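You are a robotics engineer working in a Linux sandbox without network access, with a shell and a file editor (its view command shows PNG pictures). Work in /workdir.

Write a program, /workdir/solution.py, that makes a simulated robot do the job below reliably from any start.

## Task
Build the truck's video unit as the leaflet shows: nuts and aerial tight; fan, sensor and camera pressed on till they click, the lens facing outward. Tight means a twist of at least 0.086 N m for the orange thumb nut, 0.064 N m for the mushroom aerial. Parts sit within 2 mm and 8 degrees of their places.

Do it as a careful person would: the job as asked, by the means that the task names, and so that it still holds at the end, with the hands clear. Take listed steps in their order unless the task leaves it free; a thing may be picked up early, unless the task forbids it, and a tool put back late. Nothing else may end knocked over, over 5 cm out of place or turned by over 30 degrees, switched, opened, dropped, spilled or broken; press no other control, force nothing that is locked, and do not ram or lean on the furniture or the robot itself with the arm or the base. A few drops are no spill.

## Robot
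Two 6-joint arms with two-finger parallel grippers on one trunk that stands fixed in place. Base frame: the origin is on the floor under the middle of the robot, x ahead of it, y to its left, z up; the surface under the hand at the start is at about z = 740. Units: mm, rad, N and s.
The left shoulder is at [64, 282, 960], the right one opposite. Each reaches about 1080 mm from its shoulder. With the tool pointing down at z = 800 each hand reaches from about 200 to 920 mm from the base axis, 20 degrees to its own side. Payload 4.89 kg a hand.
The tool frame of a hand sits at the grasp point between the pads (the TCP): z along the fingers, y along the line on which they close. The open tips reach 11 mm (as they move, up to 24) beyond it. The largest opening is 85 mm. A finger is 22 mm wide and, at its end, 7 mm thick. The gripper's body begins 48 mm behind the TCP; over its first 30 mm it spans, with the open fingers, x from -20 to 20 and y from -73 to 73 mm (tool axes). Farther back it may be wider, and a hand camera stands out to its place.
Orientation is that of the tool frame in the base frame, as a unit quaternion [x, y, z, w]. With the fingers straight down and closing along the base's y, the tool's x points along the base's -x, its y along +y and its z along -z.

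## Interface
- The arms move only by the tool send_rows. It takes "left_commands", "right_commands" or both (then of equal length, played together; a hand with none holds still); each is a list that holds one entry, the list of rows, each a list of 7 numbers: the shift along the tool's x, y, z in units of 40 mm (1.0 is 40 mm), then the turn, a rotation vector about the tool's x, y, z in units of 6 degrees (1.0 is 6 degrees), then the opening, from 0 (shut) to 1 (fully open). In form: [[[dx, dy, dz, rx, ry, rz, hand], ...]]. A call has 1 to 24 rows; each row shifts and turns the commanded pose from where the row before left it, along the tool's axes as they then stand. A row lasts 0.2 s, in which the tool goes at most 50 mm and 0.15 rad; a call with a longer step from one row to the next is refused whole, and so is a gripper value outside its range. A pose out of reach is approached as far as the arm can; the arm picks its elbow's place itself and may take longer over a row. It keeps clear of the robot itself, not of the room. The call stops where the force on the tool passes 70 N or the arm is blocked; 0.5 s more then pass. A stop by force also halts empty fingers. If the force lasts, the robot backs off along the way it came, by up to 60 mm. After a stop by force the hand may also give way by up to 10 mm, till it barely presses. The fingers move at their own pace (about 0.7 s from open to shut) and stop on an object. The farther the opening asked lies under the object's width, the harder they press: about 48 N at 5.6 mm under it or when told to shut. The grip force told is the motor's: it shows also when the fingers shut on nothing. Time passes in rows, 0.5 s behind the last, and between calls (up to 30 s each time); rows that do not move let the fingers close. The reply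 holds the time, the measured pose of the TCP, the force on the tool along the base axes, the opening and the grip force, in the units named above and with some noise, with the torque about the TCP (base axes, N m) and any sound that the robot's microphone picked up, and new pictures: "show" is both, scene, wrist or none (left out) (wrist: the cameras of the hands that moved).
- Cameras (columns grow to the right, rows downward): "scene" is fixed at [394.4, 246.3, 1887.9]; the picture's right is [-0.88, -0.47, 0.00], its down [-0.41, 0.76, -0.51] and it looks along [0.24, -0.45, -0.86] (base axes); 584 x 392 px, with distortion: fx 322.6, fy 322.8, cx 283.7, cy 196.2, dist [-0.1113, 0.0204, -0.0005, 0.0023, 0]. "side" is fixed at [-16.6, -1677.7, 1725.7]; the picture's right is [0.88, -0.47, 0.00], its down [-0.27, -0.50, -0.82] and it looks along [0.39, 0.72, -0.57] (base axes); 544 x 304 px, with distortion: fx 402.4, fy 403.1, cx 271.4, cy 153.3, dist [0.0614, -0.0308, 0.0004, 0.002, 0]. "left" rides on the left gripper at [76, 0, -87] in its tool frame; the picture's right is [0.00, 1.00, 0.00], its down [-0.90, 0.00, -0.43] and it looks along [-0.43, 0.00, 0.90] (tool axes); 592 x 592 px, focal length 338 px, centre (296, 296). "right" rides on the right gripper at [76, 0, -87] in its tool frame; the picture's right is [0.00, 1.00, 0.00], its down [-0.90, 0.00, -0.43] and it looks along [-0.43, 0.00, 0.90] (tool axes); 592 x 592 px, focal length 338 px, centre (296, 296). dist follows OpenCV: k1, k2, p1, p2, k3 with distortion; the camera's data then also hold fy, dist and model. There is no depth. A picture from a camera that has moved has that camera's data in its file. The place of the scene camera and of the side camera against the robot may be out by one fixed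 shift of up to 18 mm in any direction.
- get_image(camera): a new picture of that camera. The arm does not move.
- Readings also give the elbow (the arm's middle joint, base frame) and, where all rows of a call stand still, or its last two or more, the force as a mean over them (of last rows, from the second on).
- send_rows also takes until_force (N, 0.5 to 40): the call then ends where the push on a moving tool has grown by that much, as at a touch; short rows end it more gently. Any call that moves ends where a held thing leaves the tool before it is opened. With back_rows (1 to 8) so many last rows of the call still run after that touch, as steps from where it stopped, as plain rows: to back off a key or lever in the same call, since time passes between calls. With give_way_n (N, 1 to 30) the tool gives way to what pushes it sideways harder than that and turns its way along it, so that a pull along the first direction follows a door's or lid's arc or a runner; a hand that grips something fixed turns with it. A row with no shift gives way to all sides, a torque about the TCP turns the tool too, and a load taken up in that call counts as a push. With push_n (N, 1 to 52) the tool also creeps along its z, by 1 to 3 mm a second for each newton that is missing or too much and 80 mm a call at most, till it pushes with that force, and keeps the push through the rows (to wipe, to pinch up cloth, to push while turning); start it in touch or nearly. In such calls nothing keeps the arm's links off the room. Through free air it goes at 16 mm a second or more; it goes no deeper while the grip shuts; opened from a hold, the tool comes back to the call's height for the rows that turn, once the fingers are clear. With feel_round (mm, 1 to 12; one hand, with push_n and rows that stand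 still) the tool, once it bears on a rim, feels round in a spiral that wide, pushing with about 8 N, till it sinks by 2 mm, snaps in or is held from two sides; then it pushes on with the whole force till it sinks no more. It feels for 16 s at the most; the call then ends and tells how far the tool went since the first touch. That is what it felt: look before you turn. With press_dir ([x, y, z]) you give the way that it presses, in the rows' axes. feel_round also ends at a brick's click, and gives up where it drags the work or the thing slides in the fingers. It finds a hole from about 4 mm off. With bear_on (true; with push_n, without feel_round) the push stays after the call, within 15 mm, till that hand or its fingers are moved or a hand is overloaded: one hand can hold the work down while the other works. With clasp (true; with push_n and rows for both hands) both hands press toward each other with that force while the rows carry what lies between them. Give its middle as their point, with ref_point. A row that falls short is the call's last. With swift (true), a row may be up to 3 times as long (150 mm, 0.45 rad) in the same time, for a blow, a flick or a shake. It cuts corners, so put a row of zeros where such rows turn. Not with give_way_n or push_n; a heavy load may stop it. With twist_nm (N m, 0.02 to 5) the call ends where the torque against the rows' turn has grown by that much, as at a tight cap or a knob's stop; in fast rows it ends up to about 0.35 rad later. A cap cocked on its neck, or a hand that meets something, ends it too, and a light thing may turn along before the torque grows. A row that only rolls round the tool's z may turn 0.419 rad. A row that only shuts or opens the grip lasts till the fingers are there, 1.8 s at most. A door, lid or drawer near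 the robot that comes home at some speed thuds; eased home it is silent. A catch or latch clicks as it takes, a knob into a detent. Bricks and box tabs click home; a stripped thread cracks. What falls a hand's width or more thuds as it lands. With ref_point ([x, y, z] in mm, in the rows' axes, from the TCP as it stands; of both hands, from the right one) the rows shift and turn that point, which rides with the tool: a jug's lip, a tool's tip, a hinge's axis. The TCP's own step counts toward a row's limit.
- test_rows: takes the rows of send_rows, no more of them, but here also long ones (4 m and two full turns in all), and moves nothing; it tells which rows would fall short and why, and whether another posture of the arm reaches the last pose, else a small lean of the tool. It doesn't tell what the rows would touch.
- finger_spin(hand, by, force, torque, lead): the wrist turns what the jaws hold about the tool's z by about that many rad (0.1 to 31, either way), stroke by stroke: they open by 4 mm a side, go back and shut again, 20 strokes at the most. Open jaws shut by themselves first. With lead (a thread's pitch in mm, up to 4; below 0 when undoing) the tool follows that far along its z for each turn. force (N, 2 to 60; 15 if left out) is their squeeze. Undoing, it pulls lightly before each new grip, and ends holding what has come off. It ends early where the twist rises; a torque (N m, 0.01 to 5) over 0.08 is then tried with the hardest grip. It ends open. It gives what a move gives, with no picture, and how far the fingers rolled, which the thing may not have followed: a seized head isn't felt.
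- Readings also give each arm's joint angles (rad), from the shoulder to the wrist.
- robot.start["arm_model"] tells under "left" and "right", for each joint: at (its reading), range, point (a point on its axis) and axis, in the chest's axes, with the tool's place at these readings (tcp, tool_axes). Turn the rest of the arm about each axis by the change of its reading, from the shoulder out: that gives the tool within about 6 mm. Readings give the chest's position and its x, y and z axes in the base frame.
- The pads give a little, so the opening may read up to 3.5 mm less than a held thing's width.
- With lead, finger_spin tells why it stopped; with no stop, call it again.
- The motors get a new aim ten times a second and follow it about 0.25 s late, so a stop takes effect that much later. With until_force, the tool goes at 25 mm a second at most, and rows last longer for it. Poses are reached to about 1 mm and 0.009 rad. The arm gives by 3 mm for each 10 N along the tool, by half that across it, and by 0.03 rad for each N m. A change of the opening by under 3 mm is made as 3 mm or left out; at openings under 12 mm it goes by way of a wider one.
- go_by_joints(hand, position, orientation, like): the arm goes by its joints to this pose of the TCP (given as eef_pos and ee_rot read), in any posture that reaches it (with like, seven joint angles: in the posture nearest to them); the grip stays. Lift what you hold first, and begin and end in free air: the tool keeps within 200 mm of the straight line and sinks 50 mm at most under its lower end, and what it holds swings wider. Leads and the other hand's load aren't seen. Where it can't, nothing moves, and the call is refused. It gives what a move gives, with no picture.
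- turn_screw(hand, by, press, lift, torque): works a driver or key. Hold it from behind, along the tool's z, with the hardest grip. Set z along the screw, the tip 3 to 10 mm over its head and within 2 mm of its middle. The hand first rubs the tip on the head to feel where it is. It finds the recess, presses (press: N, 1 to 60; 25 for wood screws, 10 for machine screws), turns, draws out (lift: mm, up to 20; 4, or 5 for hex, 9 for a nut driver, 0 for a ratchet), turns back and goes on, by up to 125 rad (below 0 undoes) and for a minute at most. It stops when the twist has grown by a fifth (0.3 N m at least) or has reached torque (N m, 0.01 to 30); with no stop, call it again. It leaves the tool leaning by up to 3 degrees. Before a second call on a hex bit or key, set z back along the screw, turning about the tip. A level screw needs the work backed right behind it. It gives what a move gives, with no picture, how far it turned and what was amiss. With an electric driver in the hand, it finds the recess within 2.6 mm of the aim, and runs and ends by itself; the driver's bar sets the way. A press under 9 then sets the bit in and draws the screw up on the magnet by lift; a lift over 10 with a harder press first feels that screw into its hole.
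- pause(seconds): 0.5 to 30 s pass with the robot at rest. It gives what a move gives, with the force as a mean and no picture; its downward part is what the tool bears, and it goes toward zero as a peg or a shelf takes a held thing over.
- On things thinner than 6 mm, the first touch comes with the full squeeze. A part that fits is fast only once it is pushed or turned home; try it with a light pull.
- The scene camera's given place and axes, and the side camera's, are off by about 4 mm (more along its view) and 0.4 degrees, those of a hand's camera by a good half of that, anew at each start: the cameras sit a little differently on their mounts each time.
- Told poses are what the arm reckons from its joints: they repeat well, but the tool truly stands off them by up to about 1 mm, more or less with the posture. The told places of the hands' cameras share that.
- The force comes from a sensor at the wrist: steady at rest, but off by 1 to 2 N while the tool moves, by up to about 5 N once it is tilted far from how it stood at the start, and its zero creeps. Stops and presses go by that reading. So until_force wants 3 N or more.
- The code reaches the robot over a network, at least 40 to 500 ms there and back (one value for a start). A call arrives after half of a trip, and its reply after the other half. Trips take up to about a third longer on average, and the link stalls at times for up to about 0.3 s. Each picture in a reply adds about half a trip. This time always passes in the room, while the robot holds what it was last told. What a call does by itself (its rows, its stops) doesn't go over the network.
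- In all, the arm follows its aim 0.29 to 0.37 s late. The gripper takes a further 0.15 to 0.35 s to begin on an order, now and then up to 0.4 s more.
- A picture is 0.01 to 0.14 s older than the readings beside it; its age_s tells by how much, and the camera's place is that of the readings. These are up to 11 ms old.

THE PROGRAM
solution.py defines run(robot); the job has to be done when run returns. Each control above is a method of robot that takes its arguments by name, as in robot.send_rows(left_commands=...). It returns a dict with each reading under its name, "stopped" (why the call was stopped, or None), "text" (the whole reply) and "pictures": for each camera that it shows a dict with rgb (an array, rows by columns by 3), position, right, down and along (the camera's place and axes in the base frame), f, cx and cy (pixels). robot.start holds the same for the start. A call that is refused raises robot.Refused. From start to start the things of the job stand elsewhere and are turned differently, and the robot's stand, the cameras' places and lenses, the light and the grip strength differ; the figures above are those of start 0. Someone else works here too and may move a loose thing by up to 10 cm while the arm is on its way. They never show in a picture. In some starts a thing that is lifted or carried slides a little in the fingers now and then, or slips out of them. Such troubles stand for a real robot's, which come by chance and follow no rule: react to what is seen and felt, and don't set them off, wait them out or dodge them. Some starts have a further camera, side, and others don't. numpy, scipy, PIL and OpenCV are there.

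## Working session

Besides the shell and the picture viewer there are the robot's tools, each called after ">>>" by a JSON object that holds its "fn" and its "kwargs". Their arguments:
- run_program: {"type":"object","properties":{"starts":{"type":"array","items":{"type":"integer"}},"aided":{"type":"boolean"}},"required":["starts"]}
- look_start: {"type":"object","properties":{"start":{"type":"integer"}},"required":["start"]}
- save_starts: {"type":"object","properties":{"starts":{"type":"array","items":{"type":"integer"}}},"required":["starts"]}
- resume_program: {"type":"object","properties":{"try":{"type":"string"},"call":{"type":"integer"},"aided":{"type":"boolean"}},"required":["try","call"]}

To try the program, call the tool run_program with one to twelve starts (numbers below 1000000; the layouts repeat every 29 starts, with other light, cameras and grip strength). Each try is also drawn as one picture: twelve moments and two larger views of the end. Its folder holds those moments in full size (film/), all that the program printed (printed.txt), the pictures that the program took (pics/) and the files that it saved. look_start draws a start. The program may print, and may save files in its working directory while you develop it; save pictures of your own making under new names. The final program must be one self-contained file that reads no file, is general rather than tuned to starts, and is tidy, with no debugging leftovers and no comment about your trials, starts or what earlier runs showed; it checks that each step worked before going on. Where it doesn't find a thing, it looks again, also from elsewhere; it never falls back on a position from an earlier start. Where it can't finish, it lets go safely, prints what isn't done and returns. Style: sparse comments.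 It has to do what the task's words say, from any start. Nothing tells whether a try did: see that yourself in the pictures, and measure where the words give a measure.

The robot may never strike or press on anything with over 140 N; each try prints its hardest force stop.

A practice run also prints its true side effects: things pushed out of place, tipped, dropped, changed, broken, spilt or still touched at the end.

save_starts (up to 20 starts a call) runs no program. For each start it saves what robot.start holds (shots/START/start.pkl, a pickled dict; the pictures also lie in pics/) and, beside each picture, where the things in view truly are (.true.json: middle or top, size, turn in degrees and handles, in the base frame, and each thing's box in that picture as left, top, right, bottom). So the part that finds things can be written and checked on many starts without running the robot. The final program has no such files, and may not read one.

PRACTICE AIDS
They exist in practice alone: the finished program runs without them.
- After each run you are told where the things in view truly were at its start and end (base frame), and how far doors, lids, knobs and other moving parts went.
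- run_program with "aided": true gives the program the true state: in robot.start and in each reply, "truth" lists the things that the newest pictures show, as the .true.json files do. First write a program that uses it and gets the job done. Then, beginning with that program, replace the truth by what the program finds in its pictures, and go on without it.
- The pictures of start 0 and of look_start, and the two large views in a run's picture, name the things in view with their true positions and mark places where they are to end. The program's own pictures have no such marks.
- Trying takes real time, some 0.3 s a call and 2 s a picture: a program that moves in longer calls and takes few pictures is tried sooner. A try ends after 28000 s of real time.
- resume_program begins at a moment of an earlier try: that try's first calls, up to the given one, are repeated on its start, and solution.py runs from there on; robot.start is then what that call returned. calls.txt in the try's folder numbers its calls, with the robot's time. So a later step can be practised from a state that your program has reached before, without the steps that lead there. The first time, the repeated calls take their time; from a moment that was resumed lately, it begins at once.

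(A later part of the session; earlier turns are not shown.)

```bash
        part.pose = part.pose.turned(swing(part.axis, unit(part.axis * [1, 1, 0]) + EZ * .06 * (held.kind == 'aerial')), part.middle)
        part.pose.t[2] += self.mount.t[2] - PLATE[2] - part.lowest()
        tool = part.pose * hold.inv()
        arm.rise(3)
        arm.settle(tool.shifted(EZ * 3), EZ * 24, within=.7)
        self.close_on(part, self.grasp._replace(pose=tool), 3)

    def fetch(self, kind):
        """Ends with a part of that kind in the hand, held so that it can go onto its pin."""
        for _ in range(4):
            part = self.locate(kind)
            self.take(part)
            held, grip, tilt = self.held, self.grasp.grip, angle(part.axis, EZ)
            if kind in SPACERS and (held.axis[0] < 0 if abs(tilt - 90) < 40 else tilt > 90):
                held.pose = held.pose * Pose(DOWN, EZ * HEIGHT[kind])
            tips = held.pose.inv()(hand_points(grip.width, grip.width)[:28])[:, 2].min()
            if kind in ROUND and grip.floor and abs(tilt - 90) < 40:
                if held.axis[0] > 0 and (part.flat or kind != 'nut'):
                    return self.slant()
            elif kind != 'nut' and grip.floor and angle(held.axis, -EZ) < 20 and -1.5 < tips - grip.floor < 3:
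                return None
            self.put_aside()
        raise Trouble(f'the {kind} could not be taken the right way up')

    # ---- fitting

    def sighting(self, seat):
        """From where the camera sees the unit with the hand turned as it will be at that seat."""
        tool = self.mount * seat * self.held.pose.inv()
        return self.facing(tool, self.mount([0, 0, 10]), .22 + .0036 * angle(tool.R[:, 2], -EZ))

    def seat_for(self, step):
        """The held part's pose on the mount (in the mount's frame), and how far short of it the fingers must stop."""
        arm, room, width = self.arm, self.room(), self.grasp.grip.width
        hand, options = hand_points(width, width + SPARE), []
        for yaw in [0] if step.kind == 'camera' else [0, 180] if 'board' in step.kind else range(0, 360, 10):
            seat = Pose(about(EZ, yaw), [step.x, step.y, step.bears])
            tool = self.mount * seat * self.held.pose.inv()
            short = max(.8 - room.gap(tool(hand)), 0)
            points = tool(hand) + EZ * short
            cost = (.6 * short - .3 * min(room.gap(points, 4), 0) + room.risk(points) + 3 * max(-tool.R[0, 2], 0) + self.whim()
                    + .006 * angle(tool.R[:, 0], arm.pose.R[:, 0]) + .01 * np.linalg.norm(self.sighting(seat).t - arm.pose.t))
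            if short < (step.entry - step.bears - 7 if step.kind in SPACERS else 1.5):
                options.append((cost, yaw, seat, short, tool))
        for _, _, seat, short, tool in sorted(options):
            if all(arm.solve(pose) is not None for pose in (tool, self.aloft(tool), self.sighting(seat))):
                return seat, short
        self.put_aside()
        raise Trouble(f'the {step.kind} does not reach its place as it is held')

    def height(self):
        """The height of the held part's underside over the plate."""
        return self.arm.pose(self.held.pose.t)[2] - self.mount.t[2]

    def thread_on(self, step):
        """Brings the held part down its pin till it bears; returns its pose on the mount."""
        arm = self.arm
        inside = (PINS[2][2] if 'board' in step.kind else step.entry) - 3
        for _ in range(3):
            seat, short = self.seat_for(step)
            view = self.look_from(self.sighting(seat))
            self.check_hold(view)
            if not self.check_mount(view):
                self.find_mount_again()
            hover = (self.mount * seat * self.held.pose.inv()).shifted(EZ * (step.entry - step.bears + 8))
            self.travel(hover)
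            arm.settle(hover, self.held.pose.t)
            goal = step.bears + short
            if not arm.lower(12, until=8, pace=2) and self.height() < inside + .5:
                arm.lower(self.height() - goal + (1.5 if short < .5 else 0), until=8, pace=4 if step.kind in SPACERS else 3)
            if self.height() > goal + 1.5:
                arm.push(12, rows=5 + int(self.height() - goal) // 4)
            early = self.height() - step.entry
            if self.height() > inside and early < 2.5:
                arm.push(8, rows=2, feel_round=4)
            if self.height() < inside:
                return seat
            if early > 1.2:  # it hangs lower in the fingers than was thought: shift it along the line of sight
                sight = self.held.middle - LENS
                self.held.pose = self.held.pose.shifted(sight * min(early, 8) / -(arm.pose.R @ sight)[2])
            self.retries += 1
        self.put_aside()
        raise Trouble(f'the {step.kind} did not go onto its pin')

    def confirm(self, step, seat):
        """Looks whether the part that was let go sits on its pin."""
        arm, place = self.arm, self.mount(seat.t)
        yaws = sorted(range(-90, 91, 45), key=lambda a: angle(about(EZ, a) @ -EX, arm.pose.R[:, 0]))
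        for yaw in yaws[:3]:
            view = self.look_from(self.facing(Pose(about(EZ, yaw) @ DOWN, place + EZ * 70), (place + self.mount.t) / 2, .27))
            self.placed.append(Part(step.kind, seat))
            self.check_mount(view)
            self.placed.pop()
            for up in range(0, int(step.entry - step.bears) - 4, 4) if step.kind in SPACERS else [0]:
                pose = self.mount * seat.shifted(EZ * up)
                seen = fit(step.kind, pose, [view], (1, 1, 2), (3, 3, 3), spans=(4, 3, 2))
                if self.sits(seen, pose, view):
                    self.placed.append(Part(step.kind, seat))
                    return
        self.lost_at = place
        raise Trouble(f'the {step.kind} does not sit on its pin')

    def sits(self, seen, pose, view):
        colour = 'white' if seen.kind == 'camera' else CLUES[seen.kind][0]
        top = ring(.37 * GRIPS[seen.kind][0].width, HEIGHT[seen.kind] - 1) if 'board' not in seen.kind else ring(19, 2)
        return view.share(colour, seen.pose(top)) > .4 and seen.score > .15 and np.linalg.norm(seen.pose.t - pose.t) < 3.5

    def come_down_on(self, step, tips, opening, roll=0):
        """Takes the empty hand to above a mounted part, with its wrist near that roll; returns the pose with the tips at that height."""
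        arm = self.arm
        poses = [Pose(about(EZ, yaw) @ DOWN, self.mount([step.x, step.y, tips + tip_z(opening)])) for yaw in range(0, 360, 15)]
        rolls = [(abs(arm.spin * q[5] - roll), i) for i, p in enumerate(poses) if (q := arm.solve(p)) is not None]
        if not rolls:
            raise Trouble(f'the {step.kind} is out of reach')
        self.travel(poses[min(rolls)[1]], opening)
        return poses[min(rolls)[1]]

    def tighten(self, step):
        arm, width = self.arm, GRIPS[step.kind][0].width
        tool = self.come_down_on(step, SPIN_TIP[step.kind], width + SPARE, roll=-2)
        drop = step.bears + HEIGHT[step.kind] + 4 - SPIN_TIP[step.kind]
        arm.settle(tool.shifted(EZ * drop), EZ * 24)
        if arm.lower(drop, until=5):
            raise Trouble(f'the fingers met something over the {step.kind}')
        arm.jaws(0)
        if abs(arm.opening - width) > 3:
            raise Trouble(f'the fingers did not get the {step.kind}')
        arm.push(5, rows=12, roll=.3, twist_nm=TIGHT[step.kind])
        arm.jaws(width + SPARE)
        stops = 0
        for _ in range(7):
            arm.settle(Pose(arm.pose.R, tool.t), EZ * 24)
            reply = arm.twirl(3 if stops else 18, 1.5 * TIGHT[step.kind])
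            if 'nothing' in reply['text']:
                break
            stops = stops + 1 if 'rose to the torque' in reply['text'] else 0
            if stops == 2:
                return
        raise Trouble(f'the {step.kind} did not come tight')

    def press(self, step, snaps):
        """Presses on the part with the shut fingers, unless it has clicked since there were that many clicks."""
        arm = self.arm
        for force in (30, 52, 52):
            if arm.snaps > snaps:
                return
            if force == 30 or arm.aim.t[2] > arm.pose.t[2] - 20:
                arm.settle(self.come_down_on(step, step.bears + HEIGHT[step.kind] + 5, 0, arm.spin * arm.joints[5]), EZ * 24)
                arm.lower(9, until=5)
            arm.push(force, rows=8)
        if arm.snaps == snaps:
            raise Trouble(f'the {step.kind} did not click')

    def install(self, index):
        step, snaps = STEPS[index], None
        if len(self.placed) == index:
            if not self.held:
                self.fetch(step.kind)
            snaps = self.arm.snaps
            seat = self.thread_on(step)
            if step.kind in CLICKS:
                self.arm.push(15)
            self.let_go()
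        else:
            seat = self.placed.pop().pose
        self.confirm(step, seat)
        if step.kind in TIGHT:
            self.tighten(step)
        elif step.kind in CLICKS:
            self.press(step, self.arm.snaps if snaps is None else snaps)
        self.placed[-1].pose.t[2] = step.seat

    def recover(self):
        arm = self.arm
        self.retries += 1
        if not arm.holds:
            self.held, self.lost_at = None, arm.pose(EZ * 24) if self.lost_at is None else self.lost_at
            if arm.grip == 0:
                arm.jaws(arm.opening + SPARE)
        arm.move(self.aloft(arm.aim), pace=20)

    def persist(self, action, *details):
        for tries_left in range(6, -1, -1):
            try:
                if tries_left < 6 and self.mount:
                    self.recover()
                return action(*details)
            except (Trouble, self.robot.Refused) as trouble:
                print(f'{trouble}{"; trying again" if tries_left else ""}')
        raise Trouble('no try is left')

    def withdraw(self):
        for action in (self.put_aside if self.held else None, self.let_go if self.held else None):
            try:
                if action and self.held:
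                    action()
            except (Trouble, self.robot.Refused) as trouble:
                print(trouble)
        self.park(self.arm)


def run(robot):
    job, done = Job(robot), 0
    try:
        job.persist(job.locate_mount)
        for side in ('right', 'left'):
            job.persist(job.get_bearings, side)
        while done < len(STEPS):
            job.retries = 0
            job.persist(job.install, done)
            done += 1
    except Trouble:
        print('Not done:', ', '.join(step.kind for step in STEPS[done:]))
    job.withdraw()
E
./build.sh final && cat > t.py <<'E'
from rp import *
import time
# unit fit with riders on the thread_on pictures of run 010
ims=[]
for s in (0,3,13,19):
    P=[m for m in pics('010',s) if 'thread_on' in m['ctx']]
    out=[]
    placed=[]
    for m in P:
        kind=m['held'][0]
        k=next(i for i,st in enumerate(STEPS) if st.kind==kind and i>=len(placed)) if any(st.kind==kind for st in STEPS[len(placed):]) else None
        if k is None: continue
        placed=[Part(st.kind,Pose(np.eye(3),[st.x,st.y,st.seat])) for st in STEPS[:k] if not(s in(13,19) and st.kind=='nut')] if k<12 or s<10 else [Part(st.kind,Pose(np.eye(3),[st.x,st.y,st.seat])) for st in STEPS[:k] if st.kind!='nut']
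        job=object.__new__(Job); job.mount=Pose(*m['mount']); job.held=Part(kind,Pose(*m['held'][1:])); job.placed=placed
        v=mkview('010',s,m); t=time.time(); job.check_hold(v)
        seen=fit('plate',job.mount,[v],(4,4,.05),(.01,.01,3),spans=(8,5,3,2,2),riders=placed)
        out.append('%s %.1f %.1f %.1f s%.2f'%(kind[:4],*seen.pose.t[:2],heading(seen.pose.R[:,0])+90,seen.score))
        placed=[None]*(k+1)
    print(s,' | '.join(out))
print(time.time()-t)
E
python t.py
```

```text
0 grom 715.4 56.3 0.0 s0.64 | grom 715.8 56.3 -0.1 s0.58 | grom 715.8 56.9 -0.0 s0.56 | grom 716.2 56.8 0.0 s0.47 | gree 716.2 57.1 0.1 s0.48 | stan 715.5 57.0 -0.2 s0.48 | stan 715.4 57.5 -0.2 s0.45 | stan 714.7 56.0 0.2 s0.41 | stan 713.6 55.4 -0.1 s0.37 | purp 712.2 54.5 -0.2 s0.29 | nut 713.3 52.7 0.1 s0.30 | nut 712.6 55.1 0.3 s0.39 | fan 712.9 57.3 0.1 s0.37 | came 710.7 56.7 -0.1 s0.31 | sens 712.0 56.1 -0.3 s0.37
3 grom 715.3 55.7 0.2 s0.62 | grom 715.2 55.4 0.3 s0.58 | grom 715.3 55.1 0.2 s0.53 | grom 715.5 55.1 0.2 s0.52 | gree 715.3 54.4 0.2 s0.52 | stan 714.7 54.9 0.1 s0.41 | stan 713.9 55.5 0.3 s0.39 | stan 714.1 55.5 0.1 s0.36 | stan 712.0 53.5 0.3 s0.34 | purp 711.1 53.0 0.3 s0.30 | nut 711.2 53.9 0.2 s0.36 | nut 711.9 54.9 0.7 s0.35 | fan 711.6 56.2 0.7 s0.35 | came 711.9 56.4 0.5 s0.28 | sens 714.4 55.8 -0.1 s0.31
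13 grom 663.6 54.5 0.2 s0.59 | grom 664.2 54.0 0.3 s0.51 | grom 664.4 53.9 0.4 s0.54 | grom 664.2 53.8 0.3 s0.49 | gree 664.4 53.5 0.3 s0.48 | stan 664.0 50.5 0.3 s0.27 | stan 663.3 53.5 0.4 s0.41 | stan 665.8 54.2 0.1 s0.37 | stan 665.5 54.0 0.0 s0.38 | purp 664.0 53.6 -0.0 s0.39 | fan 663.8 53.6 0.0 s0.54 | came 666.2 55.2 0.1 s0.39 | sens 664.5 54.5 0.6 s0.42
19 grom 716.1 53.5 0.3 s0.58 | grom 716.1 53.2 0.4 s0.54 | grom 717.1 52.9 0.4 s0.53 | grom 716.6 54.2 0.6 s0.54 | gree 716.9 53.6 0.4 s0.54 | stan 716.8 53.4 0.3 s0.39 | stan 716.3 53.3 0.6 s0.39 | stan 715.5 53.1 0.4 s0.34 | stan 713.1 55.3 0.0 s0.37 | purp 712.8 54.9 -0.1 s0.35 | nut 715.4 52.9 0.3 s0.30 | fan 714.7 54.3 0.1 s0.26 | came 715.1 54.7 0.4 s0.22 | sens 714.6 55.2 0.5 s0.39
0.06153678894042969
```

```bash
cd /workdir; ls; wc -l p1_vision.py p2_arm.py p3_job.py dev.py build.sh; cat build.sh; cat dev.py
```

```text
build.sh
cal.pkl
collect.py
core.py
crop.py
dev.py
ds.py
dv.py
lg.sh
lib0.py
mont.py
old
p1_vision.py
p2_arm.py
p3_job.py
pics
rp.py
runs
shots
solution.py
start0
t.py
t2.py
v
vis0.py
  585 p1_vision.py
  290 p2_arm.py
  539 p3_job.py
  112 dev.py
    7 build.sh
 1533 total
#!/bin/bash
# build.sh [STOP] [RESUME]   |  build.sh final
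cd /workdir
cat p1_vision.py p2_arm.py p3_job.py > core.py
if [ "$1" = final ]; then cp core.py solution.py; exit; fi
{ cat core.py; echo "STOP=${1:-99}; RESUME='${2}'"; echo "TRACED='install fetch take slant set_down free_place seat_for thread_on feel height inspect search let_go recover get_bearings press tighten verify seated slide_down'.split()"; cat dev.py; } > solution.py
python -c "import ast;ast.parse(open('solution.py').read())"


# ======== DEV ONLY ========
import pickle, time, traceback, sys, os
np.set_printoptions(precision=2, suppress=True, linewidth=200)
LOG = None
def log(*a):
    print(*a, file=LOG, flush=True)
def fmt(x):
    if isinstance(x, Pose): return 'P(%.1f %.1f %.1f|z%s h%.0f)' % (*x.t, np.round(x.R[:, 2], 2), heading(x.R[:, 0]))
    if isinstance(x, Part): return '<%s %.1f %.1f %.1f ax%s s%.2f low%.1f>' % (x.kind, *x.middle, np.round(x.axis, 2), x.score, x.lowest())
    if isinstance(x, Grasp): return 'G(%s w%g cost%.1f)' % (fmt(x.pose), x.grip.width, x.cost)
    if isinstance(x, Step): return 'Step%s' % (tuple(x),)
    if isinstance(x, (list, tuple)): return '[' + ', '.join(fmt(y) for y in x[:20]) + ']'
    if isinstance(x, (float, np.floating)): return '%.2f' % x
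    if isinstance(x, (View, Room, Arm)): return type(x).__name__
    if isinstance(x, np.ndarray): return str(x).replace('\n', '')
    return str(x)
class Proxy:
    def __init__(s, r): s.r = r; s.start = r.start; s.Refused = r.Refused; s.n = BASE; s.truth = []; s.t = 0
    def __getattr__(s, name):
        def call(**k):
            o = getattr(s.r, name)(**k); s.n += 1; s.t = o.get('t', s.t)
            if 'truth' in o and name == 'get_image': s.truth = o['truth']
            side = k.get('hand') or k.get('camera') or ('left' if 'left_commands' in k else 'right' if 'right_commands' in k else JOB.arm.side if JOB.arm else 'right')
            if name == 'get_image':
                log('      #%d picture %s' % (s.n, side))
                PICS.append(dict(n=s.n, side=side, pic={a: b for a, b in o['pictures'][side].items() if a != 'rgb'}, truth=o.get('truth'), tool=(JOB.arm.pose.R, JOB.arm.pose.t), w=JOB.arm.opening,
                                 eye=(JOB.arm.eye.offset, JOB.arm.eye.wood), held=JOB.held and (JOB.held.kind, JOB.held.pose.R, JOB.held.pose.t), mount=JOB.mount and (JOB.mount.R, JOB.mount.t.copy()), ctx=list(STACK)))
            elif name != 'pause':
                kk = {a: (len(b[0]) if 'commands' in a else b) for a, b in k.items() if a != 'press_dir'}
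                extra = [l for l in o['text'].split('\n') if not l.startswith(('left_', 'right_', 't:', 'chest')) and l.strip() and 'joints allow' not in l]
                log('      #%d t%.1f %s %s -> %s F%s w%.1f %s' % (s.n, s.t, '' if name == 'send_rows' else name, ' '.join('%s=%s' % (a.replace('_commands', ''), b) for a, b in kk.items()), o[side + '_eef_pos'], o[side + '_contact_force'], o[side + '_opening'], ('T%s ' % o[side + '_ft_torque'] if name != 'send_rows' or 'push_n' in k else '') + ' | '.join(extra).replace('the force on the tool changed by as much as was asked; the commanded pose now lies on the row\'s line, as far along as the tool got','TOUCH').replace(' (left hand)','')[:600]))
            return o
        return call
STACK = []; PICS = []; BASE = 0; JOB = None
def trace(owner, name, after=None):
    f = getattr(owner, name) if isinstance(owner, type) else owner[name]
    def g(*a, **k):
        if name == 'install': checkpoint()
        log(' ' * len(STACK) + '>', name, fmt([x for x in a if not isinstance(x, (Job, Arm, Room, View))]) if name != 'find_parts' else '')
        STACK.append(name)
        try: r = f(*a, **k)
        except Trouble as e:
            if not hasattr(e, 'told'): log('!!! TROUBLE', e); e.told = 1
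            raise
        finally: STACK.pop()
        x = after(a[0], r) if after else '' if r is None else fmt(r)
        if x: log(' ' * len(STACK) + '<', name, x)
        return r
    setattr(owner, name, g) if isinstance(owner, type) else owner.__setitem__(name, g)
def near_truth(job, p):
    T = [t for t in job.robot.truth if p.kind.split()[0] in t['name']]
    if not T: return ''
    t = min(T, key=lambda t: np.linalg.norm(p.middle - t['centre']))
    return ' truth %s tilt %s yaw %s' % (t['centre'], t['tilt'], t['yaw'])
def checkpoint():
    r = JOB.robot
    def slim(v):
        w = object.__new__(View); w.__dict__ = dict(v.__dict__, rgb=None, bits=None, hidden=None); return w
    d = dict(JOB.__dict__, robot=None, close=[], surveyed={k: [slim(v) for v in vs] for k, vs in JOB.surveyed.items()})
    for a in JOB.arms.values(): a.robot = None; a.reply = None
    import zlib, io
    b = io.BytesIO(); P = pickle.Pickler(b)
    def enc(x):
        if isinstance(x, (Pose, Part, Arm, Eye, View)): return {'__c': type(x).__name__, 'id': id(x), 'd': enc(x.__dict__)}
        if isinstance(x, (Grasp, Step, Grip)): return None
        if isinstance(x, dict): return {k: enc(v) for k, v in x.items()}
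        if isinstance(x, (list, tuple)): return [enc(v) for v in x]
        return x
    open('ck_%d.z' % r.n, 'wb').write(zlib.compress(pickle.dumps(enc(d)), 1))
    for a in JOB.arms.values(): a.robot = r
    pickle.dump(PICS, open('pics.pkl', 'wb'))
    log('CHECKPOINT call', r.n, 'placed', len(JOB.placed), 'cpu %.0f' % time.process_time())
def restore(path, robot):
    import zlib
    seen = {}
    def dec(x):
        if isinstance(x, dict) and '__c' in x:
            if x['id'] not in seen:
                seen[x['id']] = o = object.__new__(globals()[x['__c']]); o.__dict__ = dec(x['d'])
            return seen[x['id']]
        if isinstance(x, dict): return {k: dec(v) for k, v in x.items()}
        if isinstance(x, list): return [dec(v) for v in x]
        return x
    job = object.__new__(Job); job.__dict__ = dec(pickle.loads(zlib.decompress(open(path, 'rb').read())))
    job.robot = robot
    for a in job.arms.values(): a.robot = robot
    return job
for n in TRACED:
    if hasattr(Job, n): trace(Job, n)
trace(Job, 'locate', lambda j, r: fmt(r) + near_truth(j, r))
trace(Job, 'check_hold', lambda j, r: fmt(j.held) + ' ' + fmt(r))
trace(Job, 'close_on', lambda j, r: fmt(j.held))
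trace(Job, 'check_mount', lambda j, r: fmt(j.mount) + ' yaw %.2f s%.2f' % (heading(j.mount.R[:, 0]), r.score))
trace(globals(), 'plan_grasp'); trace(globals(), 'find_parts')
def run(robot):
    global LOG, JOB, BASE
    LOG = open('log.txt', 'w')
    if RESUME: BASE = int(RESUME.split('ck_')[1][:-2])
    p = Proxy(robot)
    try:
        if RESUME:
            JOB = restore(RESUME, p); JOB.locate_mount = lambda: None; JOB.get_bearings = lambda s: None
            del STEPS[:len(JOB.placed)]
        else: JOB = Job(p)
        del STEPS[STOP:]
        JOB.build()
    except Exception:
        log(traceback.format_exc()); print(traceback.format_exc()[-600:])
    pickle.dump(PICS, open('pics.pkl', 'wb'))
    print('placed', len(JOB.placed), 'cpu %.0f' % time.process_time())
```

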